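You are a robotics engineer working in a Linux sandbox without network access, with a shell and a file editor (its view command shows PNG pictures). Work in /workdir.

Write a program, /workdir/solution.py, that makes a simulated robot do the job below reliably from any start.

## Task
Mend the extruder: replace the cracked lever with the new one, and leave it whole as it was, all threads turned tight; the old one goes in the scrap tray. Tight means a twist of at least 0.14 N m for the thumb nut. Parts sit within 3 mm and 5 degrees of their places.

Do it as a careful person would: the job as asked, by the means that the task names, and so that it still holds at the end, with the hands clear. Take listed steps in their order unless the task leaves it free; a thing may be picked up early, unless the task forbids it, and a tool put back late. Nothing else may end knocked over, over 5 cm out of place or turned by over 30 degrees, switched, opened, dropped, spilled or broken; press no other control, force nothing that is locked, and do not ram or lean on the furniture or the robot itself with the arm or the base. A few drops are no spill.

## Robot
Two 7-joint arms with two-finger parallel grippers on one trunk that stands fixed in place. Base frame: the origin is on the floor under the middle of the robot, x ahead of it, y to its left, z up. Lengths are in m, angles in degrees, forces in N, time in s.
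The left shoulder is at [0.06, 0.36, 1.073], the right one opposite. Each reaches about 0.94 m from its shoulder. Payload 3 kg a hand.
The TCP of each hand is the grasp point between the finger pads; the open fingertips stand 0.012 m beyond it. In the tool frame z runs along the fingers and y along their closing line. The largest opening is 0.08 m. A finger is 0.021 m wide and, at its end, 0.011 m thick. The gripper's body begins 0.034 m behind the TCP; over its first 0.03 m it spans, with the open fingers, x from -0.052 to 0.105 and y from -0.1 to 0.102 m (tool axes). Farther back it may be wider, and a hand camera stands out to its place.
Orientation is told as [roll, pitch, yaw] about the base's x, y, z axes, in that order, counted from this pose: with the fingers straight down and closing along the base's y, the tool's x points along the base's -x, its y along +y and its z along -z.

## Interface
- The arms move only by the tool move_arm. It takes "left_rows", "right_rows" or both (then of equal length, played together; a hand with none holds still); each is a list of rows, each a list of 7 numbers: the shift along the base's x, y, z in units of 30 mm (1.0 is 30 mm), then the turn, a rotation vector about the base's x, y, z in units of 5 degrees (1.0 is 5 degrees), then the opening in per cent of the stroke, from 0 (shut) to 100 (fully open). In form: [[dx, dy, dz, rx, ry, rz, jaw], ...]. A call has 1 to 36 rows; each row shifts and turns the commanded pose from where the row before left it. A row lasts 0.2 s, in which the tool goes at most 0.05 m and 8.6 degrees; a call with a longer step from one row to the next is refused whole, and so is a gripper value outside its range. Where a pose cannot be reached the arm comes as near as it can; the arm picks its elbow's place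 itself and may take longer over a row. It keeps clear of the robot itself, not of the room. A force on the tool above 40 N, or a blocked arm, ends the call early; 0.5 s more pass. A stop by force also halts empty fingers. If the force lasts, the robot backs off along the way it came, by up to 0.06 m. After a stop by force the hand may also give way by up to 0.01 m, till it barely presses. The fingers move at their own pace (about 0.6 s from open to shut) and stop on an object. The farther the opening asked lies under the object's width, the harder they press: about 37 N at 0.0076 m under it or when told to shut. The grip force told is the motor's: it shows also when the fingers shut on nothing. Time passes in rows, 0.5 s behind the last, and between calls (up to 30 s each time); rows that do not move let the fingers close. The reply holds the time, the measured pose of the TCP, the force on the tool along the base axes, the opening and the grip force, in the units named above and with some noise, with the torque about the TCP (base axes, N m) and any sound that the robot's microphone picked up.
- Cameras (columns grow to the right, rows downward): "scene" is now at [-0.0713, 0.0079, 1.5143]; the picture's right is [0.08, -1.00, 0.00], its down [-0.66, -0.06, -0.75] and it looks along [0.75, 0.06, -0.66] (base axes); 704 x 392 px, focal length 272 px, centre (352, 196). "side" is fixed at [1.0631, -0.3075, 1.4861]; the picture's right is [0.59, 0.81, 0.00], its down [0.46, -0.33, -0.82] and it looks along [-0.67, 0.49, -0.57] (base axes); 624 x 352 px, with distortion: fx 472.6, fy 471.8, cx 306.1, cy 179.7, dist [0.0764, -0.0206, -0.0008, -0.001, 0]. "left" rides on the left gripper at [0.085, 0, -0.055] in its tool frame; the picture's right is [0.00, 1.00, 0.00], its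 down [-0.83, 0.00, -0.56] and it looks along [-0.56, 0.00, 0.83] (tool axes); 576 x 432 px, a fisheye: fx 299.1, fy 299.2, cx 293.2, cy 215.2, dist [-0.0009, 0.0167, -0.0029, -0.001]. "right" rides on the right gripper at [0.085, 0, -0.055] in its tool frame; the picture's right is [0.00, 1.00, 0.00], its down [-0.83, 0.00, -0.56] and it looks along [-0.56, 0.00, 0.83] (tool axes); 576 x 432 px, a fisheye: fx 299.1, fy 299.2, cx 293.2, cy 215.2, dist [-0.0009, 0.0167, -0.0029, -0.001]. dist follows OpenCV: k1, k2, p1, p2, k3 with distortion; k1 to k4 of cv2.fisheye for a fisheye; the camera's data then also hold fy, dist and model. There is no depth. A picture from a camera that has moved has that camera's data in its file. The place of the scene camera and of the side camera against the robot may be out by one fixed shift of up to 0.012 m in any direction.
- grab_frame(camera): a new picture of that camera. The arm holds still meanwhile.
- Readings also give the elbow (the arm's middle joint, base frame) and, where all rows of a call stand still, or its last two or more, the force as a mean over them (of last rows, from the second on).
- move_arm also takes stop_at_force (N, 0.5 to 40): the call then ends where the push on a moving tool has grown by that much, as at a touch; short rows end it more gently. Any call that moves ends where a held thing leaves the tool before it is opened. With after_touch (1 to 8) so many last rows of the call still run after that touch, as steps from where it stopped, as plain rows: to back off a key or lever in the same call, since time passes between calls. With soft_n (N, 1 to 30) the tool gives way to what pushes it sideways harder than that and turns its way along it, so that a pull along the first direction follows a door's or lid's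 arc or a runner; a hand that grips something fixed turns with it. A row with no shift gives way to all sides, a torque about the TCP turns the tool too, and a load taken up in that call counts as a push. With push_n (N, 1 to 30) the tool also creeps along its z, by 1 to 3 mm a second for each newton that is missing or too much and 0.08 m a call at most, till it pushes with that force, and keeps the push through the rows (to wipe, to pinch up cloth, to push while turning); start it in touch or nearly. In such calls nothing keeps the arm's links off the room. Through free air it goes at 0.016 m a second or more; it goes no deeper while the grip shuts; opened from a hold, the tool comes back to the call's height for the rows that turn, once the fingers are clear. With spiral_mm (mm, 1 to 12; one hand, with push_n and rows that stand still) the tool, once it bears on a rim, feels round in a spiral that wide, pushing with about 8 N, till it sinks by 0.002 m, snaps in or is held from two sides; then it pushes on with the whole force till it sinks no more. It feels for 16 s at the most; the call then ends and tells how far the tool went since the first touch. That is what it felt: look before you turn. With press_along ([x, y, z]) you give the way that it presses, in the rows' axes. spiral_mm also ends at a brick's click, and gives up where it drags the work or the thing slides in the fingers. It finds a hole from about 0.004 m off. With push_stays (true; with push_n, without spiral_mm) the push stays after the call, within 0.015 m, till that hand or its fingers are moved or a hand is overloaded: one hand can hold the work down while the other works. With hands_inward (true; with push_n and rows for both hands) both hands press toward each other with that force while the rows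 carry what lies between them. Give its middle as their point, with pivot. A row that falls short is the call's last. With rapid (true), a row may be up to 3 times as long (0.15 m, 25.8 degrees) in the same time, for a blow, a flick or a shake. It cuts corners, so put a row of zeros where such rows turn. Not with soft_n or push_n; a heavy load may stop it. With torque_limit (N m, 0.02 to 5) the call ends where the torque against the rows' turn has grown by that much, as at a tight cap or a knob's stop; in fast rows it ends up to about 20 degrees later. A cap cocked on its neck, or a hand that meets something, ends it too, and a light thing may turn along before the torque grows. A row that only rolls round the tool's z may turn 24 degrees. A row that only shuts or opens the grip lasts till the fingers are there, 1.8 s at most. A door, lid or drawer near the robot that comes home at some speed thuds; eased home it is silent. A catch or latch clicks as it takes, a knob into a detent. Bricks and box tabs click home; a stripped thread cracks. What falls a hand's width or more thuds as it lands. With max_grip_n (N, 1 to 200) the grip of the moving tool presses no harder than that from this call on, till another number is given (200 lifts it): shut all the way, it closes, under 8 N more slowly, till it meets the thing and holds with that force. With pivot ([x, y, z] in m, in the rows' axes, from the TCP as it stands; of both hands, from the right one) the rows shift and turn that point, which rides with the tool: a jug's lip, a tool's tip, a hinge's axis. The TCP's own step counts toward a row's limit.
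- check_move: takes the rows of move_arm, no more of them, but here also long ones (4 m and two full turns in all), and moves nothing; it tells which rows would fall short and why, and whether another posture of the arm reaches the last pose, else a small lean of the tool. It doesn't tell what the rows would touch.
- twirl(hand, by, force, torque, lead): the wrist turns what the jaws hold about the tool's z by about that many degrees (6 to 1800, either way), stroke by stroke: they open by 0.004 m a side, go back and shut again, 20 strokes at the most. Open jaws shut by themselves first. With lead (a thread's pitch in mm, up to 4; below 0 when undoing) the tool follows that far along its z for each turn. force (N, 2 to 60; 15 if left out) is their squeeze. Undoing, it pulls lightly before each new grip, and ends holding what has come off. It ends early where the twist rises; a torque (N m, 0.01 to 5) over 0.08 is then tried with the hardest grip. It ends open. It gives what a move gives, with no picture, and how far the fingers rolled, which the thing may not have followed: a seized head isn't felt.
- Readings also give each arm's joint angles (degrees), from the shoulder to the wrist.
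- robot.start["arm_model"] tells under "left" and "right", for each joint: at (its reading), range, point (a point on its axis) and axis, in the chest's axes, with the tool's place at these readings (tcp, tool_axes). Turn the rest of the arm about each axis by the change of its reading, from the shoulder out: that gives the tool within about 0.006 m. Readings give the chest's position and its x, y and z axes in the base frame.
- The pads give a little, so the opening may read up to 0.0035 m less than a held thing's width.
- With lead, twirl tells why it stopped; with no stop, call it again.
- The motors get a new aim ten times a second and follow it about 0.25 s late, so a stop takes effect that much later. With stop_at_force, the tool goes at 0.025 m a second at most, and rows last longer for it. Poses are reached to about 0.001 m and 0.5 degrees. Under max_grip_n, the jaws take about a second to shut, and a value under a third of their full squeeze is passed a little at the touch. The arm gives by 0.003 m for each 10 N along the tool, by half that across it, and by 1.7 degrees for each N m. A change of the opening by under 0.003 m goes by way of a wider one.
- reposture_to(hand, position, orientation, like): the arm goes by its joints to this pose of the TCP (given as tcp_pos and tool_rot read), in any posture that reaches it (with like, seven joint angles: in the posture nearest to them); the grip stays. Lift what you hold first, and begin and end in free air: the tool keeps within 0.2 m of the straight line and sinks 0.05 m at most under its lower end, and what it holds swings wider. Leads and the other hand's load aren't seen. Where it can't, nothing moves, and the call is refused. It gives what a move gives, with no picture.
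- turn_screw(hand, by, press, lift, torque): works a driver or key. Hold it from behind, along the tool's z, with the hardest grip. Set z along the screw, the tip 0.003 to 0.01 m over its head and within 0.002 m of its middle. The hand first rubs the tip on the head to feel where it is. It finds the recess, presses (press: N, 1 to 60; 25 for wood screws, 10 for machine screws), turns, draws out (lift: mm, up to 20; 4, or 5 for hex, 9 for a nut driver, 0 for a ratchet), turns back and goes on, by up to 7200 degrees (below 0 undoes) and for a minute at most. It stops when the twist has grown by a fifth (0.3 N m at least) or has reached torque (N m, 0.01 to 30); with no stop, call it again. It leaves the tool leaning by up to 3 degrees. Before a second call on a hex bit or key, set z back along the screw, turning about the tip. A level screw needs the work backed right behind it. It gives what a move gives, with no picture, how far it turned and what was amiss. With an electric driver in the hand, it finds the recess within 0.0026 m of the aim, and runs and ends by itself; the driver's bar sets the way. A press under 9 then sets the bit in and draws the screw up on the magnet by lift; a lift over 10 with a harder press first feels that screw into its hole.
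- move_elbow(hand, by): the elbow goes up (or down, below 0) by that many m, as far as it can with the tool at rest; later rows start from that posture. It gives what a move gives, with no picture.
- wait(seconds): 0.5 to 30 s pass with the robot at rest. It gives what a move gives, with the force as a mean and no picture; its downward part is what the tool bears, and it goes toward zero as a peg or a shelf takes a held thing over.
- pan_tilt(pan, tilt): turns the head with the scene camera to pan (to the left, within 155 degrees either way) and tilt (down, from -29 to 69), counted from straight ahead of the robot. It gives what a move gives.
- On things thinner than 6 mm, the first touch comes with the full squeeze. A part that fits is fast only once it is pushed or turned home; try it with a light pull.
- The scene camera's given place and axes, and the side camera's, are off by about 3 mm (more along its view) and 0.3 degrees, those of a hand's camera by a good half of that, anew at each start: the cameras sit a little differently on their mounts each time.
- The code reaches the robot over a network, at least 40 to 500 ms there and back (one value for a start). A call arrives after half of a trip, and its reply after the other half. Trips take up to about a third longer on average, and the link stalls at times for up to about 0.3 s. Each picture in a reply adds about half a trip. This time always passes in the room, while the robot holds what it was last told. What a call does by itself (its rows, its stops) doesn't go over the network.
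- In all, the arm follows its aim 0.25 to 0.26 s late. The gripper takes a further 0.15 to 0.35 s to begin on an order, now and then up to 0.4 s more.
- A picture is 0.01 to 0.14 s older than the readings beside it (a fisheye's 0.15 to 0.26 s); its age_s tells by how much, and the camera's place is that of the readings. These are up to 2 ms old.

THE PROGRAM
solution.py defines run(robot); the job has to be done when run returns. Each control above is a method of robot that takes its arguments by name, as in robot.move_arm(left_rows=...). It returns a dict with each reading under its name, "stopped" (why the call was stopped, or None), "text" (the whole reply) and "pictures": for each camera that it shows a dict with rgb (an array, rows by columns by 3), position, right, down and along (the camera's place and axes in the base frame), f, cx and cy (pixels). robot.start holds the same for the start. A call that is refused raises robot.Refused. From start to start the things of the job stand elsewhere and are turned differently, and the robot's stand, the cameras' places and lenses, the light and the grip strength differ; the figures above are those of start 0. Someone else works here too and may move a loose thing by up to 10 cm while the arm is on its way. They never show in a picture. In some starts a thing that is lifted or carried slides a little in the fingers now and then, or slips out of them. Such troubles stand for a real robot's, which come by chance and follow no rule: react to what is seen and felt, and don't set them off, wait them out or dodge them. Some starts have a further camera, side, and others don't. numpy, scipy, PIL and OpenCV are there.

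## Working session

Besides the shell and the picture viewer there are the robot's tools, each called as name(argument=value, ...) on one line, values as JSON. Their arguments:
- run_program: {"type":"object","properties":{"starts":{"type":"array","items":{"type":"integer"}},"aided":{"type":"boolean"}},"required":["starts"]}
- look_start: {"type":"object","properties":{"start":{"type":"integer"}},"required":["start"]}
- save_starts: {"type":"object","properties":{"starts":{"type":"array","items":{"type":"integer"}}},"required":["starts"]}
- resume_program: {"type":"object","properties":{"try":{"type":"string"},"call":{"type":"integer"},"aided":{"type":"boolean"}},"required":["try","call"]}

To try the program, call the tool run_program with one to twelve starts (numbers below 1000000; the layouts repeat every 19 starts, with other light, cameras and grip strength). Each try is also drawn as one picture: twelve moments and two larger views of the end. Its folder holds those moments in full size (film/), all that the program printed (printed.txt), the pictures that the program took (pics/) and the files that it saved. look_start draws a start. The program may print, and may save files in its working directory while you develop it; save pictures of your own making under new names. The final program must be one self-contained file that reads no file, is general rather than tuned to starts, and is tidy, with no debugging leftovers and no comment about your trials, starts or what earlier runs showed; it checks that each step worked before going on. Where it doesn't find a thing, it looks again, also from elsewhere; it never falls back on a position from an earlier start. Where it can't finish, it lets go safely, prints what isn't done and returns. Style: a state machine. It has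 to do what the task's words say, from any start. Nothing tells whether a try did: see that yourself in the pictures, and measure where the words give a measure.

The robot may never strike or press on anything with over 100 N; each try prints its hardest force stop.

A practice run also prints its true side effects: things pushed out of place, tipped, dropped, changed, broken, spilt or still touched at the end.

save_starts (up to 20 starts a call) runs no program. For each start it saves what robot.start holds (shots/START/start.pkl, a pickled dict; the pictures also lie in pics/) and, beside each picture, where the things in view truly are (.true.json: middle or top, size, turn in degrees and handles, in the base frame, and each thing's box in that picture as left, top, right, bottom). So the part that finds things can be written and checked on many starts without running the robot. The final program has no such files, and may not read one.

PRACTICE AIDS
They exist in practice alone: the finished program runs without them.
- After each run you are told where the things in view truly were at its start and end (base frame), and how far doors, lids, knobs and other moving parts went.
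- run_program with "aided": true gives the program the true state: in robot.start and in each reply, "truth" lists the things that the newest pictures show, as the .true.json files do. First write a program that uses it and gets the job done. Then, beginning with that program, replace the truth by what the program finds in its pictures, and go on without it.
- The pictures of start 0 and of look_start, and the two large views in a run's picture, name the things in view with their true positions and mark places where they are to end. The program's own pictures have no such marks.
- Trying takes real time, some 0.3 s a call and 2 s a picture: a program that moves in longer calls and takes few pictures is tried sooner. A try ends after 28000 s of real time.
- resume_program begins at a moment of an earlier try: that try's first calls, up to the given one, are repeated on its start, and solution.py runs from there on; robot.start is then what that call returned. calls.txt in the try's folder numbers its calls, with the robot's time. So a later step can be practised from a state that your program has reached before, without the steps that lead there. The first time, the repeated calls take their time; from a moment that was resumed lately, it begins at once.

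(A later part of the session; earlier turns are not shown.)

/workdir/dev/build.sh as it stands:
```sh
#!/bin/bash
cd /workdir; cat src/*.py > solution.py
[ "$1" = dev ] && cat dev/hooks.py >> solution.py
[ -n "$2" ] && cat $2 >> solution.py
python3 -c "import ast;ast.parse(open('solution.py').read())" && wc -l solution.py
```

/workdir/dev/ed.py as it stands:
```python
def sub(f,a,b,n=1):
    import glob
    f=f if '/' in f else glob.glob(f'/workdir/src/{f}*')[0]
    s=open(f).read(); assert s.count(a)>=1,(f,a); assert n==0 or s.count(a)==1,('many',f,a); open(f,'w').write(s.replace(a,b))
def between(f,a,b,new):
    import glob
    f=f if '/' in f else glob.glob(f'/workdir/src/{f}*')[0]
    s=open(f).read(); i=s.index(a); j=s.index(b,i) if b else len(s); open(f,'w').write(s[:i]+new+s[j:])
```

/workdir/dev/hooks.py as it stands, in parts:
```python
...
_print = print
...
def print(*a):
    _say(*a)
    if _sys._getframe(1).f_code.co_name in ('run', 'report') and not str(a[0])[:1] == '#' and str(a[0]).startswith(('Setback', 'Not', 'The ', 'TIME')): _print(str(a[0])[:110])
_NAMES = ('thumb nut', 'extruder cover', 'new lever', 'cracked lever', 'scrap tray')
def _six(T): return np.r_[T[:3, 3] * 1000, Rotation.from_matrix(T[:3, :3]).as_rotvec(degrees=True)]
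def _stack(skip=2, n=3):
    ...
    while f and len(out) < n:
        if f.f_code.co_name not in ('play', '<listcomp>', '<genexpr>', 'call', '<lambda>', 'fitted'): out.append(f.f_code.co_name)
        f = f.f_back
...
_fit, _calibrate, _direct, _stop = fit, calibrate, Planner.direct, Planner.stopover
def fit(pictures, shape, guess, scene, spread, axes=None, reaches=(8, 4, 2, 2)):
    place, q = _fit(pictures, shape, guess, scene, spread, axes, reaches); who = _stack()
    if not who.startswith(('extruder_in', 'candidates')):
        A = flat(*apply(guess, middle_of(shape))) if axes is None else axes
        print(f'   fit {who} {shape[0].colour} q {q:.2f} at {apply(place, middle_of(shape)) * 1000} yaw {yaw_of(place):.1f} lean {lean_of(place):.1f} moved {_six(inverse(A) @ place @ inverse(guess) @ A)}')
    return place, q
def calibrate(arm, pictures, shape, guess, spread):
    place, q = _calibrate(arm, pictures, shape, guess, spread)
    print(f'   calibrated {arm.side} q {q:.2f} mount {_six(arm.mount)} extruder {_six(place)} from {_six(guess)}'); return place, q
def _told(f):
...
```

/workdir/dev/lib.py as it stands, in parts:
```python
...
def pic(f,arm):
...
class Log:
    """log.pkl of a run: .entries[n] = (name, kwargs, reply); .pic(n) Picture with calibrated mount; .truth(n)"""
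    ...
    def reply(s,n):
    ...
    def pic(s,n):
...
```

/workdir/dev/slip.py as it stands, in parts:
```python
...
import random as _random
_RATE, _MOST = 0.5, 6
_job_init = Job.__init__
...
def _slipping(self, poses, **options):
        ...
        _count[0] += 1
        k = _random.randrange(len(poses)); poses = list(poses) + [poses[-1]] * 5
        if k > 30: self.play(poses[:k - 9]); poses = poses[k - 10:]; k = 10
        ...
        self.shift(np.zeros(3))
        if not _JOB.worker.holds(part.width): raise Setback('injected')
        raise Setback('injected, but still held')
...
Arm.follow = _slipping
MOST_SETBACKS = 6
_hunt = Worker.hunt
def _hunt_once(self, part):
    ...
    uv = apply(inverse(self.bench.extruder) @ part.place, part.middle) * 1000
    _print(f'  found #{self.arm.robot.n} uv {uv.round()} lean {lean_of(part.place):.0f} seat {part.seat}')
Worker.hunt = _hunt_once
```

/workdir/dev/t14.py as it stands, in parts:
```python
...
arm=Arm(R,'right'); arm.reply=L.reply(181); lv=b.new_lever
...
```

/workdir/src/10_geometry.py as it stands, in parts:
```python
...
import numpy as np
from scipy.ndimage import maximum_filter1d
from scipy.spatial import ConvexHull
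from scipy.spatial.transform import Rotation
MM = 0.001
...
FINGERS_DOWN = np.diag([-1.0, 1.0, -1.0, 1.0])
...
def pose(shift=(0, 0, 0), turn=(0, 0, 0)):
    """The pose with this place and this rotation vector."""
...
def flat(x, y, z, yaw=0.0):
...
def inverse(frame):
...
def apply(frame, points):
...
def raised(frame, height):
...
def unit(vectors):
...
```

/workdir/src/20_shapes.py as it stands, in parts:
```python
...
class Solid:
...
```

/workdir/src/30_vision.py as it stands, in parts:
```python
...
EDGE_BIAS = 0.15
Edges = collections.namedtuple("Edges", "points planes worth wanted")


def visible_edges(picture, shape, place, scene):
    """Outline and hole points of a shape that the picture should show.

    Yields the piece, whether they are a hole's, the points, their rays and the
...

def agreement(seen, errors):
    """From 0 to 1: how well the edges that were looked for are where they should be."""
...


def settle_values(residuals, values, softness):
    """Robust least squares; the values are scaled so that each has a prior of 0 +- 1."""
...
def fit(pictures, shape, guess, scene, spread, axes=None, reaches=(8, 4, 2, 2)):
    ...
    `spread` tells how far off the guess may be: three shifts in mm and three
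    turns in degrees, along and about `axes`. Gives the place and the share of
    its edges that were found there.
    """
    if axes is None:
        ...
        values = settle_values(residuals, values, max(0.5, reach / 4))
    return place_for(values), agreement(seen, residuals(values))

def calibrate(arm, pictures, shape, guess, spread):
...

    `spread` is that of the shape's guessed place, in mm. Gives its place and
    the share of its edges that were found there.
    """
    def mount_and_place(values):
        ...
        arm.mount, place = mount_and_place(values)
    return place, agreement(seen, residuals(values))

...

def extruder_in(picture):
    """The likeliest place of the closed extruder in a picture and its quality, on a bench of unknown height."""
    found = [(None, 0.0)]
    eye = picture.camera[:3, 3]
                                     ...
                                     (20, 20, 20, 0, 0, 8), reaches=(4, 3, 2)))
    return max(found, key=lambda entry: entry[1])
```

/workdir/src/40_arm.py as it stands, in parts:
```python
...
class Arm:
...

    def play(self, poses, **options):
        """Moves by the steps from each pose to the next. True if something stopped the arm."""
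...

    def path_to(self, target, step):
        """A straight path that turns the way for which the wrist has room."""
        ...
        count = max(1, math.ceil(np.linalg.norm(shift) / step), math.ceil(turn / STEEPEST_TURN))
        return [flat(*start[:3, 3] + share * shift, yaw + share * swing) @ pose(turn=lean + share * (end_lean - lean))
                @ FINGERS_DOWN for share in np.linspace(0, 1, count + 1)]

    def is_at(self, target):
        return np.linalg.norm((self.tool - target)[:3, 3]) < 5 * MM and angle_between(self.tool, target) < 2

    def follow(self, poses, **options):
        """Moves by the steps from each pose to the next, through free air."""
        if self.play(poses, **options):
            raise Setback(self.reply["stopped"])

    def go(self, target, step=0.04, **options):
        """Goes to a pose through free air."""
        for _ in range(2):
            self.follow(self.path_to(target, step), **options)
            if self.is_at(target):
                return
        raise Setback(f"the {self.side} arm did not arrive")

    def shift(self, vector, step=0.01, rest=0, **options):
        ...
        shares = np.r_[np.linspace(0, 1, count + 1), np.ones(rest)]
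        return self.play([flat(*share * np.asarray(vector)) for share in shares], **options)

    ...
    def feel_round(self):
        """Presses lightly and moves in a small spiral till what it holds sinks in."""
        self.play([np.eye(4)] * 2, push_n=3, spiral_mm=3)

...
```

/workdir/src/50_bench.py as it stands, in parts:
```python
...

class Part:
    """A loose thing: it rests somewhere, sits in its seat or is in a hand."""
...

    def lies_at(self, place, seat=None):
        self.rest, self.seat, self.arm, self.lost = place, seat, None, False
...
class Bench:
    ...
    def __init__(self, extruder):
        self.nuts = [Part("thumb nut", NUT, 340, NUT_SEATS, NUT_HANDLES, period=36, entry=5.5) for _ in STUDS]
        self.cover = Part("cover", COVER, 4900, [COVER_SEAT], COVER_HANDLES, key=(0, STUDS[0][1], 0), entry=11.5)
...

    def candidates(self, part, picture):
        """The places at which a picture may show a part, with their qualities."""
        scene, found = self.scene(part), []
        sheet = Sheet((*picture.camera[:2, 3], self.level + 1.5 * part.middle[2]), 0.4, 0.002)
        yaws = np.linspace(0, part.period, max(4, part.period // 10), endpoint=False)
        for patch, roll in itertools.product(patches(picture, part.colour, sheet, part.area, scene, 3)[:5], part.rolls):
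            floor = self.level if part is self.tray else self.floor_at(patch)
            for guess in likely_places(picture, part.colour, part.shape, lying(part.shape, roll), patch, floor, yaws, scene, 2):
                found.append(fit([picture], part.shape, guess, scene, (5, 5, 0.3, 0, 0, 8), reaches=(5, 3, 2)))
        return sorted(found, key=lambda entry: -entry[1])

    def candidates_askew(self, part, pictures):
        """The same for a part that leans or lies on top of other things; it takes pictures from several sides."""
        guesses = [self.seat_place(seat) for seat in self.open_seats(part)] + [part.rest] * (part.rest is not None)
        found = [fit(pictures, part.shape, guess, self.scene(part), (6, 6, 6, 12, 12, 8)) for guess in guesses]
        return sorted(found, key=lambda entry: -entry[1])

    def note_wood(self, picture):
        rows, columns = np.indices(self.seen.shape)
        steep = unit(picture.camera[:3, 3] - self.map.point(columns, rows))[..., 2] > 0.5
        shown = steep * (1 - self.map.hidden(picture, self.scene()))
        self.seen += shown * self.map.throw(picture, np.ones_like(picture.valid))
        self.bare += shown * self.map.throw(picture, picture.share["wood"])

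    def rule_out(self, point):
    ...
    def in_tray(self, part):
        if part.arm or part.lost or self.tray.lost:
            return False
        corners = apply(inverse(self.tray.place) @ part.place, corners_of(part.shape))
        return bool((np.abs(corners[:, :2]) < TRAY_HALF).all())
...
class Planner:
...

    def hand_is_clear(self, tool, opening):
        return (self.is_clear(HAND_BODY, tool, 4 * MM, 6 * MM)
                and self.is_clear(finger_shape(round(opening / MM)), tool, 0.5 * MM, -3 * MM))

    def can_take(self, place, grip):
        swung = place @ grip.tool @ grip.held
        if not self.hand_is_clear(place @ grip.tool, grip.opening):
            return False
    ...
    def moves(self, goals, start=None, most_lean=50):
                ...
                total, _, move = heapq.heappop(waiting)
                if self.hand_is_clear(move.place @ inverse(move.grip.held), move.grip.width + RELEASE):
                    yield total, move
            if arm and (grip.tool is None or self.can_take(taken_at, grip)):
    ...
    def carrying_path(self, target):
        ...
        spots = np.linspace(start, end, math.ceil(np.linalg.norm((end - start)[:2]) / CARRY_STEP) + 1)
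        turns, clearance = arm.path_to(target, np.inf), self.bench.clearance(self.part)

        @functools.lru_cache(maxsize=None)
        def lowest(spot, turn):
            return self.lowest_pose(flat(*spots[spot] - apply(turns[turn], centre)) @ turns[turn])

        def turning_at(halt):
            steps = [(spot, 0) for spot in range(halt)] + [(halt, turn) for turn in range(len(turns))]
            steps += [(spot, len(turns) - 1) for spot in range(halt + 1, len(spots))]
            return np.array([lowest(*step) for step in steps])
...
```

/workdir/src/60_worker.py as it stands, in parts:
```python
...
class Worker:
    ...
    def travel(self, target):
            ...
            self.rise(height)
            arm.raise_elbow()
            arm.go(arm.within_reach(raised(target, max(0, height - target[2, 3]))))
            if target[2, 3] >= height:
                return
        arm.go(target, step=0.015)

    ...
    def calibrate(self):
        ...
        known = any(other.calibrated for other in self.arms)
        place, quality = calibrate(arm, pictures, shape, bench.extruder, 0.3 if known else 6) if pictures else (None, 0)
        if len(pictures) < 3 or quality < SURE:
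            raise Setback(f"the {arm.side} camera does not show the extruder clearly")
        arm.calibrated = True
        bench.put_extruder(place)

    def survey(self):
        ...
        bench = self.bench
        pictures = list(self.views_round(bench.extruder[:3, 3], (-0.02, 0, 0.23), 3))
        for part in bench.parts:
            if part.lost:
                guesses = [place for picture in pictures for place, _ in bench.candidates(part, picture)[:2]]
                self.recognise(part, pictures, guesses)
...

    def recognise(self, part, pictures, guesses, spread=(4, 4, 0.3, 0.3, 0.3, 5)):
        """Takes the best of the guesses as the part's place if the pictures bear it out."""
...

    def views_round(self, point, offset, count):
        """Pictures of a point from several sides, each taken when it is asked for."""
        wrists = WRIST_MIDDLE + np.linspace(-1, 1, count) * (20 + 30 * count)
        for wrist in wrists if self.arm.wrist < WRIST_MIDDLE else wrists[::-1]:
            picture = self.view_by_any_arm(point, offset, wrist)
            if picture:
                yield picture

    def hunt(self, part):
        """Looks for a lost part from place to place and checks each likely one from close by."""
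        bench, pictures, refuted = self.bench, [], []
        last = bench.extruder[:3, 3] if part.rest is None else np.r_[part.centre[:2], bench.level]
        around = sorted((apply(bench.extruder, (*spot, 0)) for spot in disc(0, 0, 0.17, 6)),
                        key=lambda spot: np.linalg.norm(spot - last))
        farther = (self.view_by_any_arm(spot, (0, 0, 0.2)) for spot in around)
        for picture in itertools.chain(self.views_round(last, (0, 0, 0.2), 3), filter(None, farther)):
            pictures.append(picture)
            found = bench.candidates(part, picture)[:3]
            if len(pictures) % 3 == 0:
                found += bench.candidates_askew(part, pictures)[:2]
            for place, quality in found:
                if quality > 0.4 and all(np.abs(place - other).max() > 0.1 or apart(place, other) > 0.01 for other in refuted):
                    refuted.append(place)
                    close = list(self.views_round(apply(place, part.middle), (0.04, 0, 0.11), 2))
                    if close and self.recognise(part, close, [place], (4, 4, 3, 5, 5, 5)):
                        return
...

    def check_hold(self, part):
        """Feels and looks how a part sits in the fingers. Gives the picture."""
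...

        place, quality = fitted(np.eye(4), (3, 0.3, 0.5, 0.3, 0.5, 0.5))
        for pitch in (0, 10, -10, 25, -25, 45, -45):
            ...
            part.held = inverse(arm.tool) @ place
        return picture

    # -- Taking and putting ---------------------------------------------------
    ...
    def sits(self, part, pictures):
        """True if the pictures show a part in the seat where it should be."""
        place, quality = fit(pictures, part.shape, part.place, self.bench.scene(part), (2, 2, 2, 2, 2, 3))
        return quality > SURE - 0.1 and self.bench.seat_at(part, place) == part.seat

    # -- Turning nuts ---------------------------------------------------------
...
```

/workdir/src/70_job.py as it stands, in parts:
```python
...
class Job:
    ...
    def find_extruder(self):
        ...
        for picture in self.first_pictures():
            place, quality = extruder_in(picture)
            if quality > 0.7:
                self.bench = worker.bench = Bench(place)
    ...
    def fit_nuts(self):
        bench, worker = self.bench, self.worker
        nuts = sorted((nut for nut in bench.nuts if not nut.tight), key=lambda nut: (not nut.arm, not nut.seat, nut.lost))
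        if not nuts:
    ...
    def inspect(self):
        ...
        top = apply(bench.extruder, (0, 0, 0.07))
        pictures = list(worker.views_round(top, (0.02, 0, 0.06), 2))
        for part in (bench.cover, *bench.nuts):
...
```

```bash
cd /workdir && python3 - <<'E'
exec(open('dev/ed.py').read())
# fingers' sweep
between('20','@functools.lru_cache(maxsize=None)\ndef finger_shape',None,'''@functools.lru_cache(maxsize=None)
def finger_shape(*gaps_mm):
    """The two fingers at an opening, or all the room that they sweep between two."""
    profile = ((0, 12), (0, -9), (8, -34), (27, -34), (27, -22), (13.5, 12))
    return [Solid([(x, side * (gap / 2 + y), z) for gap in gaps_mm for x in (-10.5, 10.5) for y, z in profile])
            for side in (1, -1)]
''')
sub('50','''    def hand_is_clear(self, tool, opening):
        return (self.is_clear(HAND_BODY, tool, 4 * MM, 6 * MM)
                and self.is_clear(finger_shape(round(opening / MM)), tool, 0.5 * MM, -3 * MM))
''','''    def hand_is_clear(self, tool, width, opening):
        return (self.is_clear(HAND_BODY, tool, 4 * MM, 6 * MM)
                and self.is_clear(finger_shape(round(width / MM), round(opening / MM)), tool, 0.5 * MM, -3 * MM))
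''')
sub('50','self.hand_is_clear(place @ grip.tool, grip.opening)','self.hand_is_clear(place @ grip.tool, grip.width, grip.opening)')
sub('50','''                if self.hand_is_clear(move.place @ inverse(move.grip.held), move.grip.width + RELEASE):
''','''                if self.hand_is_clear(move.place @ inverse(move.grip.held), move.grip.width, move.grip.width + RELEASE):
''')
# arm
between('40','    def play(self','    def path_to','''    def is_at(self, target):
        return np.linalg.norm((self.tool - target)[:3, 3]) < 5 * MM and angle_between(self.tool, target) < 2

    def play(self, poses, **options):
        """Moves from the first pose through the others, as far as it can reach. True if something stopped the arm."""
        jaw = 100 * self.opening / STROKE
        for first in range(0, len(poses) - 1, MOST_ROWS):
            leg = poses[first:first + MOST_ROWS + 1]
            rows = [np.r_[(end - start)[:3, 3] / ROW_SHIFT, turn_between(start, end) / ROW_TURN, jaw].tolist()
                    for start, end in zip(leg, leg[1:])]
            self.reply = self.robot.move_arm(**{f"{self.side}_rows": rows}, **options)
            if self.reply["stopped"] or not self.is_at(leg[-1]):
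                break
        return bool(self.reply["stopped"])

''')
sub('40','''        return [flat(*start[:3, 3] + share * shift, yaw + share * swing) @ pose(turn=lean + share * (end_lean - lean))
                @ FINGERS_DOWN for share in np.linspace(0, 1, count + 1)]

    def is_at(self, target):
        return np.linalg.norm((self.tool - target)[:3, 3]) < 5 * MM and angle_between(self.tool, target) < 2
''','''        between = [flat(*start[:3, 3] + share * shift, yaw + share * swing) @ pose(turn=lean + share * (end_lean - lean))
                   @ FINGERS_DOWN for share in np.arange(1, count) / count]
        return [start, *map(self.within_reach, between), target]
''')
sub('40','''        return self.play([flat(*share * np.asarray(vector)) for share in shares], **options)''','''        return self.play([flat(*share * np.asarray(vector)) @ self.tool for share in shares], **options)''')
sub('40','self.play([np.eye(4)] * 2, push_n','self.play([self.tool] * 2, push_n')
sub('50','''            return self.lowest_pose(flat(*spots[spot] - apply(turns[turn], centre)) @ turns[turn])
''','''            tool = flat(*spots[spot] - apply(turns[turn], centre)) @ turns[turn]
            return self.lowest_pose(arm.within_reach(raised(tool, top - tool[2, 3])))
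''')
sub('50','''        turns, clearance = arm.path_to(target, np.inf), self.bench.clearance(self.part)
''','''        turns, clearance = arm.path_to(target, np.inf), self.bench.clearance(self.part)
        top = max(arm.tool[2, 3], target[2, 3])
''')
sub('60','''        arm.raise_elbow()
        arm.follow(Planner(self.bench, part, {}).carrying_path(target))
        if not arm.is_at(target):
            arm.go(target, step=0.004, stop_at_force=GUARD)
''','''        for _ in range(3):
            arm.raise_elbow()
            arm.follow(Planner(self.bench, part, {}).carrying_path(target))
            if arm.is_at(target):
                return
        raise Setback(f"the {arm.side} arm did not arrive")
''')
# fits with evidence
sub('30','''Edges = collections.namedtuple("Edges", "points planes worth wanted")
''','''Edges = collections.namedtuple("Edges", "points planes worth wanted")

# Quality is the share of a shape's edges that lie where they should; evidence is those less the missing ones.
Fit = collections.namedtuple("Fit", "place quality evidence")
NO_FIT = Fit(None, 0.0, 0.0)
''')
between('30','def agreement','def settle_values','''def judge(place, seen, errors):
    """How well the edges that were looked for bear a place out."""
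    found = (np.concatenate([edges.worth for edges in seen]) / (1 + (errors / 1.3) ** 4)).sum()
    wanted = max(sum(edges.wanted for edges in seen), 0.8)
    return Fit(place, found / wanted, 2 * found - wanted)


def best_first(fits, least_quality):
    return sorted((entry for entry in fits if entry.quality > least_quality), key=lambda entry: -entry.evidence)


''')
sub('30','''    turns in degrees, along and about `axes`. Gives the place and the share of
    its edges that were found there.
''','''    turns in degrees, along and about `axes`.
''')
sub('30','return place_for(values), agreement(seen, residuals(values))','return judge(place_for(values), seen, residuals(values))')
sub('30','''    `spread` is that of the shape's guessed place, in mm. Gives its place and
    the share of its edges that were found there.
''','''    `spread` is that of the shape's guessed place, in mm. Gives the shape's fit.
''')
sub('30','return place, agreement(seen, residuals(values))','return judge(place, seen, residuals(values))')
sub('30','''    """The likeliest place of the closed extruder in a picture and its quality, on a bench of unknown height."""
    found = [(None, 0.0)]''','''    """The best fit of the closed extruder to a picture, on a bench of unknown height."""
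    found = [NO_FIT]''')
sub('30','return max(found, key=lambda entry: entry[1])','return max(found, key=lambda entry: entry.quality)')
sub('30','''def extruder_in(picture):''','''def votes_for(pictures, colour, points):
    """How well the pictures agree that each of a two-dimensional array of points has a colour."""
    return np.mean([picture.sample(picture.share[colour] * picture.valid, apply(inverse(picture.camera), points))
                    for picture in pictures], 0)


def lumps(pictures, colour, floor, scene):
    """The middles of the lumps of a colour that stand over a point of the floor or near it, the largest first.

    Lumps that known things account for are left out; what has no colour counts as grey.
    """
    grid = floor + np.moveaxis(np.mgrid[0.003:0.1:0.003, -0.15:0.15:0.003, -0.15:0.15:0.003], 0, -1)[..., ::-1]
    filled = np.array([votes_for(pictures, colour, layer) > 0.7 for layer in grid])
    explained = np.zeros(filled.sum())
    for picture in pictures if filled.any() else ():
        pieces, hits = picture.first_hits(unit(apply(inverse(picture.camera), grid[filled])), scene)
        explained += np.array([bool(piece) and (piece.colour or "grey") == colour for piece in pieces])[hits]
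    filled[filled] = explained < len(pictures) - 1
    labels, _ = ndimage.label(ndimage.binary_dilation(filled))
    sizes = np.bincount(labels[filled], minlength=1)
    return [grid[filled & (labels == label)].mean(0) for label in np.argsort(-sizes) if sizes[label] > 12]


def likely_poses(pictures, colour, shape, middle, rolls, yaws):
    """For each roll, the leaning poses near a middle in which a shape best fills its colour in the pictures."""
    inner = np.vstack([piece.edges[0][::5] for piece in shape if piece.colour == colour]) - middle_of(shape)
    shifts = middle + 4 * MM * np.array(list(itertools.product((0, -1, 1), repeat=3)))
    for roll in rolls:
        turns = [flat(0, 0, 0, yaw) @ pose(turn=(0, pitch, 0)) @ pose(turn=(roll + tilt, 0, 0))
                 for pitch in (0, -12, 12, -25, 25, -40, 40) for tilt in (0, -20, 20) for yaw in yaws]
        points = np.array([apply(turn, 0.9 * inner) for turn in turns])
        scores = np.array([votes_for(pictures, colour, points + shift).mean(1) for shift in shifts])
        chosen = []
        for index in np.argsort(-scores.max(0).round(2), kind="stable"):
            if len(chosen) < 4 and all(angle_between(turns[index], other) > 18 for other in chosen):
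                chosen.append(turns[index])
                yield flat(*shifts[scores[:, index].argmax()]) @ turns[index] @ flat(*-middle_of(shape))


def extruder_in(picture):''')
sub('10','from scipy.ndimage import maximum_filter1d\n','from scipy import ndimage\n')
sub('50','maximum_filter1d','ndimage.maximum_filter1d')
between('50','    def candidates(self','    def note_wood','''    def candidates(self, part, picture):
        """The places at which a picture may show a part lying flat, the likeliest first."""
        scene, fits = self.scene(part), []
        sheet = Sheet((*picture.camera[:2, 3], self.level + 1.5 * part.middle[2]), 0.4, 0.002)
        for patch, roll in itertools.product(patches(picture, part.colour, sheet, part.area, scene, 3)[:5], part.rolls):
            floor = self.level if part is self.tray else self.floor_at(patch)
            for guess in likely_places(picture, part.colour, part.shape, lying(part.shape, roll), patch, floor,
                                       part.yaws(roll), scene, 2):
                fits.append(fit([picture], part.shape, guess, scene, (5, 5, 0.3, 0, 0, 8), reaches=(5, 3, 2)))
        return [entry.place for entry in best_first(fits, 0.25)]

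    def suspects(self, part, pictures, floor):
        """The places at which pictures from several sides of a point may show a part, however it lies."""
        scene = self.scene(part)
        guesses = [place for picture in pictures for place in self.candidates(part, picture)[:3]]
        fits = [fit(pictures, part.shape, guess, scene, LYING) for guess in guesses]
        if not best_first(fits, 0.7):
            guesses += [self.seat_place(seat) for seat in self.open_seats(part)] + [part.rest] * (part.rest is not None)
            for middle, roll in itertools.product(lumps(pictures, part.colour, floor, scene)[:3], part.rolls):
                guesses += likely_poses(pictures, part.colour, part.shape, middle, roll, part.yaws(roll))
            fits += [fit(pictures, part.shape, guess, scene, ASKEW) for guess in guesses]
        return [entry.place for entry in best_first(fits, 0.4)]

''')
between('30','def likely_poses','def extruder_in','''def likely_poses(pictures, colour, shape, middle, roll, yaws):
    """The leaning poses near a middle in which a shape, so rolled, best fills its colour in the pictures."""
    inner = np.vstack([piece.edges[0][::5] for piece in shape if piece.colour == colour]) - middle_of(shape)
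    shifts = middle + 4 * MM * np.array(list(itertools.product((0, -1, 1), repeat=3)))
    turns = [flat(0, 0, 0, yaw) @ pose(turn=(0, pitch, 0)) @ pose(turn=(roll + tilt, 0, 0))
             for pitch in (0, -12, 12, -25, 25, -40, 40) for tilt in (0, -20, 20) for yaw in yaws]
    points = np.array([apply(turn, 0.9 * inner) for turn in turns])
    scores = np.array([votes_for(pictures, colour, points + shift).mean(1) for shift in shifts])
    best = []
    for index in np.argsort(-scores.max(0).round(2), kind="stable"):
        if len(best) < 4 and all(angle_between(turns[index], other) > 25 for other in best):
            best.append(flat(*shifts[scores[:, index].argmax()]) @ turns[index] @ flat(*-middle_of(shape)))
    return best


''')
sub('50','''    def lies_at(self''','''    def yaws(self, roll):
        """Yaws at which the part, so rolled, looks different."""
        period = max(self.period, 180) if roll % 180 else self.period
        return np.linspace(0, period, max(4, period // 10), endpoint=False)

    def lies_at(self''')
sub('50','''class Part:''','''# How far off a guess may be, in mm and degrees, for a part that lies flat and for one that may lean.
LYING, ASKEW = (4, 4, 0.3, 0.3, 0.3, 5), (5, 5, 5, 10, 10, 8)


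class Part:''')
sub('50','NUT_SEATS, NUT_HANDLES, period=36, entry=5.5) for _ in STUDS]','NUT_SEATS, NUT_HANDLES, (0, 90), 36, entry=5.5) for _ in STUDS]')
sub('60','''        place, quality = calibrate(arm, pictures, shape, bench.extruder, 0.3 if known else 6) if pictures else (None, 0)
        if len(pictures) < 3 or quality < SURE:
''','''        found = calibrate(arm, pictures, shape, bench.extruder, 0.3 if known else 6) if len(pictures) > 2 else NO_FIT
        if found.quality < SURE:
''')
sub('60','bench.put_extruder(place)','bench.put_extruder(found.place)')
sub('60','for place, _ in bench.candidates(part, picture)[:2]]','for place in bench.candidates(part, picture)[:2]]')
between('60','    def recognise','    def views_round','''    def recognise(self, part, pictures, guesses, spread=LYING):
        """Takes the best of the guesses as the part's place if the pictures bear it out."""
        fits = best_first((fit(pictures, part.shape, guess, self.bench.scene(part), spread) for guess in guesses), SURE)
        if fits:
            part.lies_at(fits[0].place, self.bench.seat_at(part, fits[0].place))
        return bool(fits)

    def sight(self, part, picture):
        """Looks for a part where it was, then in all of a close picture. It is lost if it isn't there."""
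        if not self.recognise(part, [picture], [part.place]):
            part.lose()
            near = [place for place in self.bench.candidates(part, picture) if apart(place, picture.camera) < 0.17]
            self.recognise(part, [picture], near[:3])
        return not part.lost

''')
between('60','    def views_round','    def check_hold','''    def views_round(self, point, offset, count):
        """Pictures of a point from several sides."""
        wrists = WRIST_MIDDLE + np.linspace(-1, 1, count) * (20 + 30 * count)
        wrists = wrists if self.arm.wrist < WRIST_MIDDLE else wrists[::-1]
        return list(filter(None, [self.view_by_any_arm(point, offset, wrist) for wrist in wrists]))

    def hunt(self, part):
        """Looks for a lost part from place to place and checks each likely one from close by."""
        bench = self.bench
        last = bench.extruder[:3, 3] if part.rest is None else np.r_[part.centre[:2], bench.level]
        around = [apply(bench.extruder, (*spot, 0)) for spot in disc(0, 0, 0.14, 4)]
        for spot in [last] + sorted(around, key=lambda spot: np.linalg.norm(spot - last)):
            pictures = self.views_round(spot, (0, 0, 0.2), 3)
            suspects = bench.suspects(part, pictures, spot) if pictures else []
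            for _ in range(2):
                if suspects:
                    point = apply(suspects[0], part.middle)
                    near = [np.linalg.norm(apply(place, part.middle) - point) < 0.02 for place in suspects]
                    close = self.views_round(point, (0.04, 0, 0.11), 2)
                    if close and self.recognise(part, close, itertools.compress(suspects, near), ASKEW):
                        return
                    suspects = [place for place, checked in zip(suspects, near) if not checked]
        raise Setback(f"the {part.name} is nowhere to be seen")

''')
sub('60','list(self.views_round(bench.extruder[:3, 3], (-0.02, 0, 0.23), 3))','self.views_round(bench.extruder[:3, 3], (-0.02, 0, 0.23), 3)')
sub('70','list(worker.views_round(top, (0.02, 0, 0.06), 2))','worker.views_round(top, (0.02, 0, 0.06), 2)')
between('60','        place, quality = fitted(np.eye(4)','        return picture\n','''        best = fitted(np.eye(4), (3, 0.3, 0.5, 0.3, 0.5, 0.5))
        for pitch in (0, 10, -10, 25, -25, 45, -45):
            slid = fitted(pose(turn=(0, pitch, 0)), (4, 0.3, 4, 0.5, 6, 0.7))
            best = slid if slid.quality > best.quality + 0.15 else best
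            if best.quality > SURE:
                break
        if best.quality > 0.4:
            part.held = inverse(arm.tool) @ best.place
''')
sub('60','''        place, quality = fit(pictures, part.shape, part.place, self.bench.scene(part), (2, 2, 2, 2, 2, 3))
        return quality > SURE - 0.1 and self.bench.seat_at(part, place) == part.seat
''','''        found = fit(pictures, part.shape, part.place, self.bench.scene(part), (2, 2, 2, 2, 2, 3))
        return found.quality > SURE - 0.1 and self.bench.seat_at(part, found.place) == part.seat
''')
sub('70','''            place, quality = extruder_in(picture)
''','''            place, quality, _ = extruder_in(picture)
''')
sub('70','(not nut.arm, not nut.seat, nut.lost)','(not nut.arm, not nut.lost, not nut.seat)')
# hooks
sub('dev/hooks.py',"    place, q = _fit(pictures, shape, guess, scene, spread, axes, reaches); who = _stack()\n    if not who.startswith(('extruder_in', 'candidates')):","    F = _fit(pictures, shape, guess, scene, spread, axes, reaches); place, q, ev = F; who = _stack()\n    if not who.startswith(('extruder_in', 'candidates', 'suspects')):")
sub('dev/hooks.py',"q {q:.2f} at {apply","q {q:.2f} e {ev:.1f} at {apply")
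sub('dev/hooks.py',"    return place, q\ndef calibrate","    return F\ndef calibrate")
sub('dev/hooks.py',"    place, q = _calibrate(arm, pictures, shape, guess, spread)","    F = _calibrate(arm, pictures, shape, guess, spread); place, q, _ = F")
sub('dev/hooks.py',"from {_six(guess)}'); return place, q","from {_six(guess)}'); return F")
sub('dev/hooks.py',"'call', '<lambda>', 'fitted')","'call', '<lambda>', 'fitted', 'follow', '_slipping', 'best_first', '_hunt_once')")
E
cat > dev/t15.py <<'E'
# offline: the search after each injected drop.  usage: t15.py run [call]
import sys; sys.path.insert(0,'dev')
from lib import *
import time
def search(L,frames,which,keep):
    P={n:L.pic(n) for n in L.frames if n<=frames[-1]}
    b=Bench(L.E)
    part=dict(nut=b.nuts[0],cover=b.cover,old=b.old_lever,new=b.new_lever)[which]
    for k,q in zip('nNcol',b.parts):
        if k not in keep and q.rest is not None: q.lose()
    part.rest=None
    ps=[P[n] for n in frames]; floor=np.r_[np.mean([p.tool[:2,3] for p in ps],0),b.level]
    t=time.time(); print('lumps',[(apply(inverse(L.E),m)*1000).round() for m in lumps(ps,part.colour,floor,b.scene(part))],round(time.time()-t,1))
    S=b.suspects(part,ps,floor); print('%.1fs'%(time.time()-t))
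    for pl in S[:4]:
        f=fit(ps,part.shape,pl,b.scene(part),ASKEW); print('  ',(apply(pl,part.middle)*1000).round(1),'yaw %.0f lean %.0f q %.2f e %.1f'%(yaw_of(pl),lean_of(pl),f.quality,f.evidence))
    return b,part,ps,S
if __name__=='__main__':
    L=Log('018_start39'); search(L,[130,151,188],'nut','co')
    print([n for n in L.frames if 316<n<335])
E
python3 dev/t15.py
```

```text
lumps [array([  47., -145.,   51.]), array([ 31., -18.,  82.]), array([-112.,  -40.,   16.]), array([187.,  34.,  93.]), array([156.,  22.,  87.]), array([ 84., -41.,   8.])] 1.2
3.8s
   [682.9 162.  905.9] yaw 25 lean 0 q 0.99 e 2.7
   [682.9 162.  905.9] yaw 25 lean 0 q 0.99 e 2.7
   [682.8 162.  906. ] yaw -0 lean 0 q 0.98 e 2.6
   [682.8 162.  905.9] yaw -2 lean 0 q 0.98 e 2.6
[321, 325, 330]
```

```bash
cd /workdir && python3 - <<'E'
exec(open('dev/ed.py').read())
sub('30','''def lumps(pictures, colour, floor, scene):
    """The middles of the lumps of a colour that stand over a point of the floor or near it, the largest first.

    Lumps that known things account for are left out; what has no colour counts as grey.
    """''','''def lumps(pictures, colour, floor, volume, scene):
    """The middles of the lumps of a colour near a point of the floor, those of about this volume first.

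    Lumps that known things account for are left out; what has no colour counts as grey.
    """''')
sub('30','''    sizes = np.bincount(labels[filled], minlength=1)
    return [grid[filled & (labels == label)].mean(0) for label in np.argsort(-sizes) if sizes[label] > 12]
''','''    misfit = np.abs(np.log((np.bincount(labels[filled], minlength=1) + 0.01) * 0.003 ** 3 / volume))
    return [grid[filled & (labels == label)].mean(0) for label in np.argsort(misfit) if misfit[label] < 3]
''')
sub('50','''            for middle, roll in itertools.product(lumps(pictures, part.colour, floor, scene)[:3], part.rolls):
''','''            middles = lumps(pictures, part.colour, floor, part.area * 0.02, scene)[:3]
            for middle, roll in itertools.product(middles, part.rolls):
''')
sub('dev/t15.py','floor,b.scene(part))]','floor,part.area*.02,b.scene(part))]')
sub('dev/slip.py','k = _random.randrange(len(poses));','high = [i for i, T in enumerate(poses) if (T @ part.held)[2, 3] > _JOB.bench.level + 0.05]\n        k = _random.choice(high or [0]);')
sub('dev/slip.py','_RATE, _MOST = 0.5, 6','_RATE, _MOST = 0.45, 6')
sub('dev/slip.py',"_print(f'  found #{self.arm.robot.n} uv {uv.round()} lean {lean_of(part.place):.0f} seat {part.seat}')","_print(f'  found #{self.arm.robot.n} uv {uv.round()} lean {lean_of(part.place):.0f}', part.seat or '')")
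sub('dev/slip.py',"raise Setback('injected')","raise Setback('inj')")
sub('dev/hooks.py',"str(a[0]).startswith(('Setback', 'Not', 'The ', 'TIME'))","str(a[0]).startswith(('Setback', 'Not', 'The ', 'TIME')) and not a[0].endswith('inj')")
sub('dev/slip.py',"MOST_SETBACKS = 6","MOST_SETBACKS = 7")
E
python3 dev/t15.py; python3 dev/t14.py | tail -3; dev/build.sh dev dev/slip.py
```

```text
lumps [array([ 31., -18.,  82.]), array([-112.,  -40.,   16.]), array([187.,  34.,  93.]), array([156.,  22.,  87.]), array([ 84., -41.,   8.])] 1.3
4.7s
   [682.9 162.  905.9] yaw 25 lean 0 q 0.99 e 2.7
   [682.9 162.  905.9] yaw 25 lean 0 q 0.99 e 2.7
   [682.8 162.  906. ] yaw -0 lean 0 q 0.98 e 2.6
   [682.8 162.  905.9] yaw -2 lean 0 q 0.98 e 2.6
[321, 325, 330]
[18. 13. 85.] 0 0.0 inf
[18. 13. 85.] 0 0.0 inf
0.022752226918107528 8.018823529411792
1916 solution.py
```

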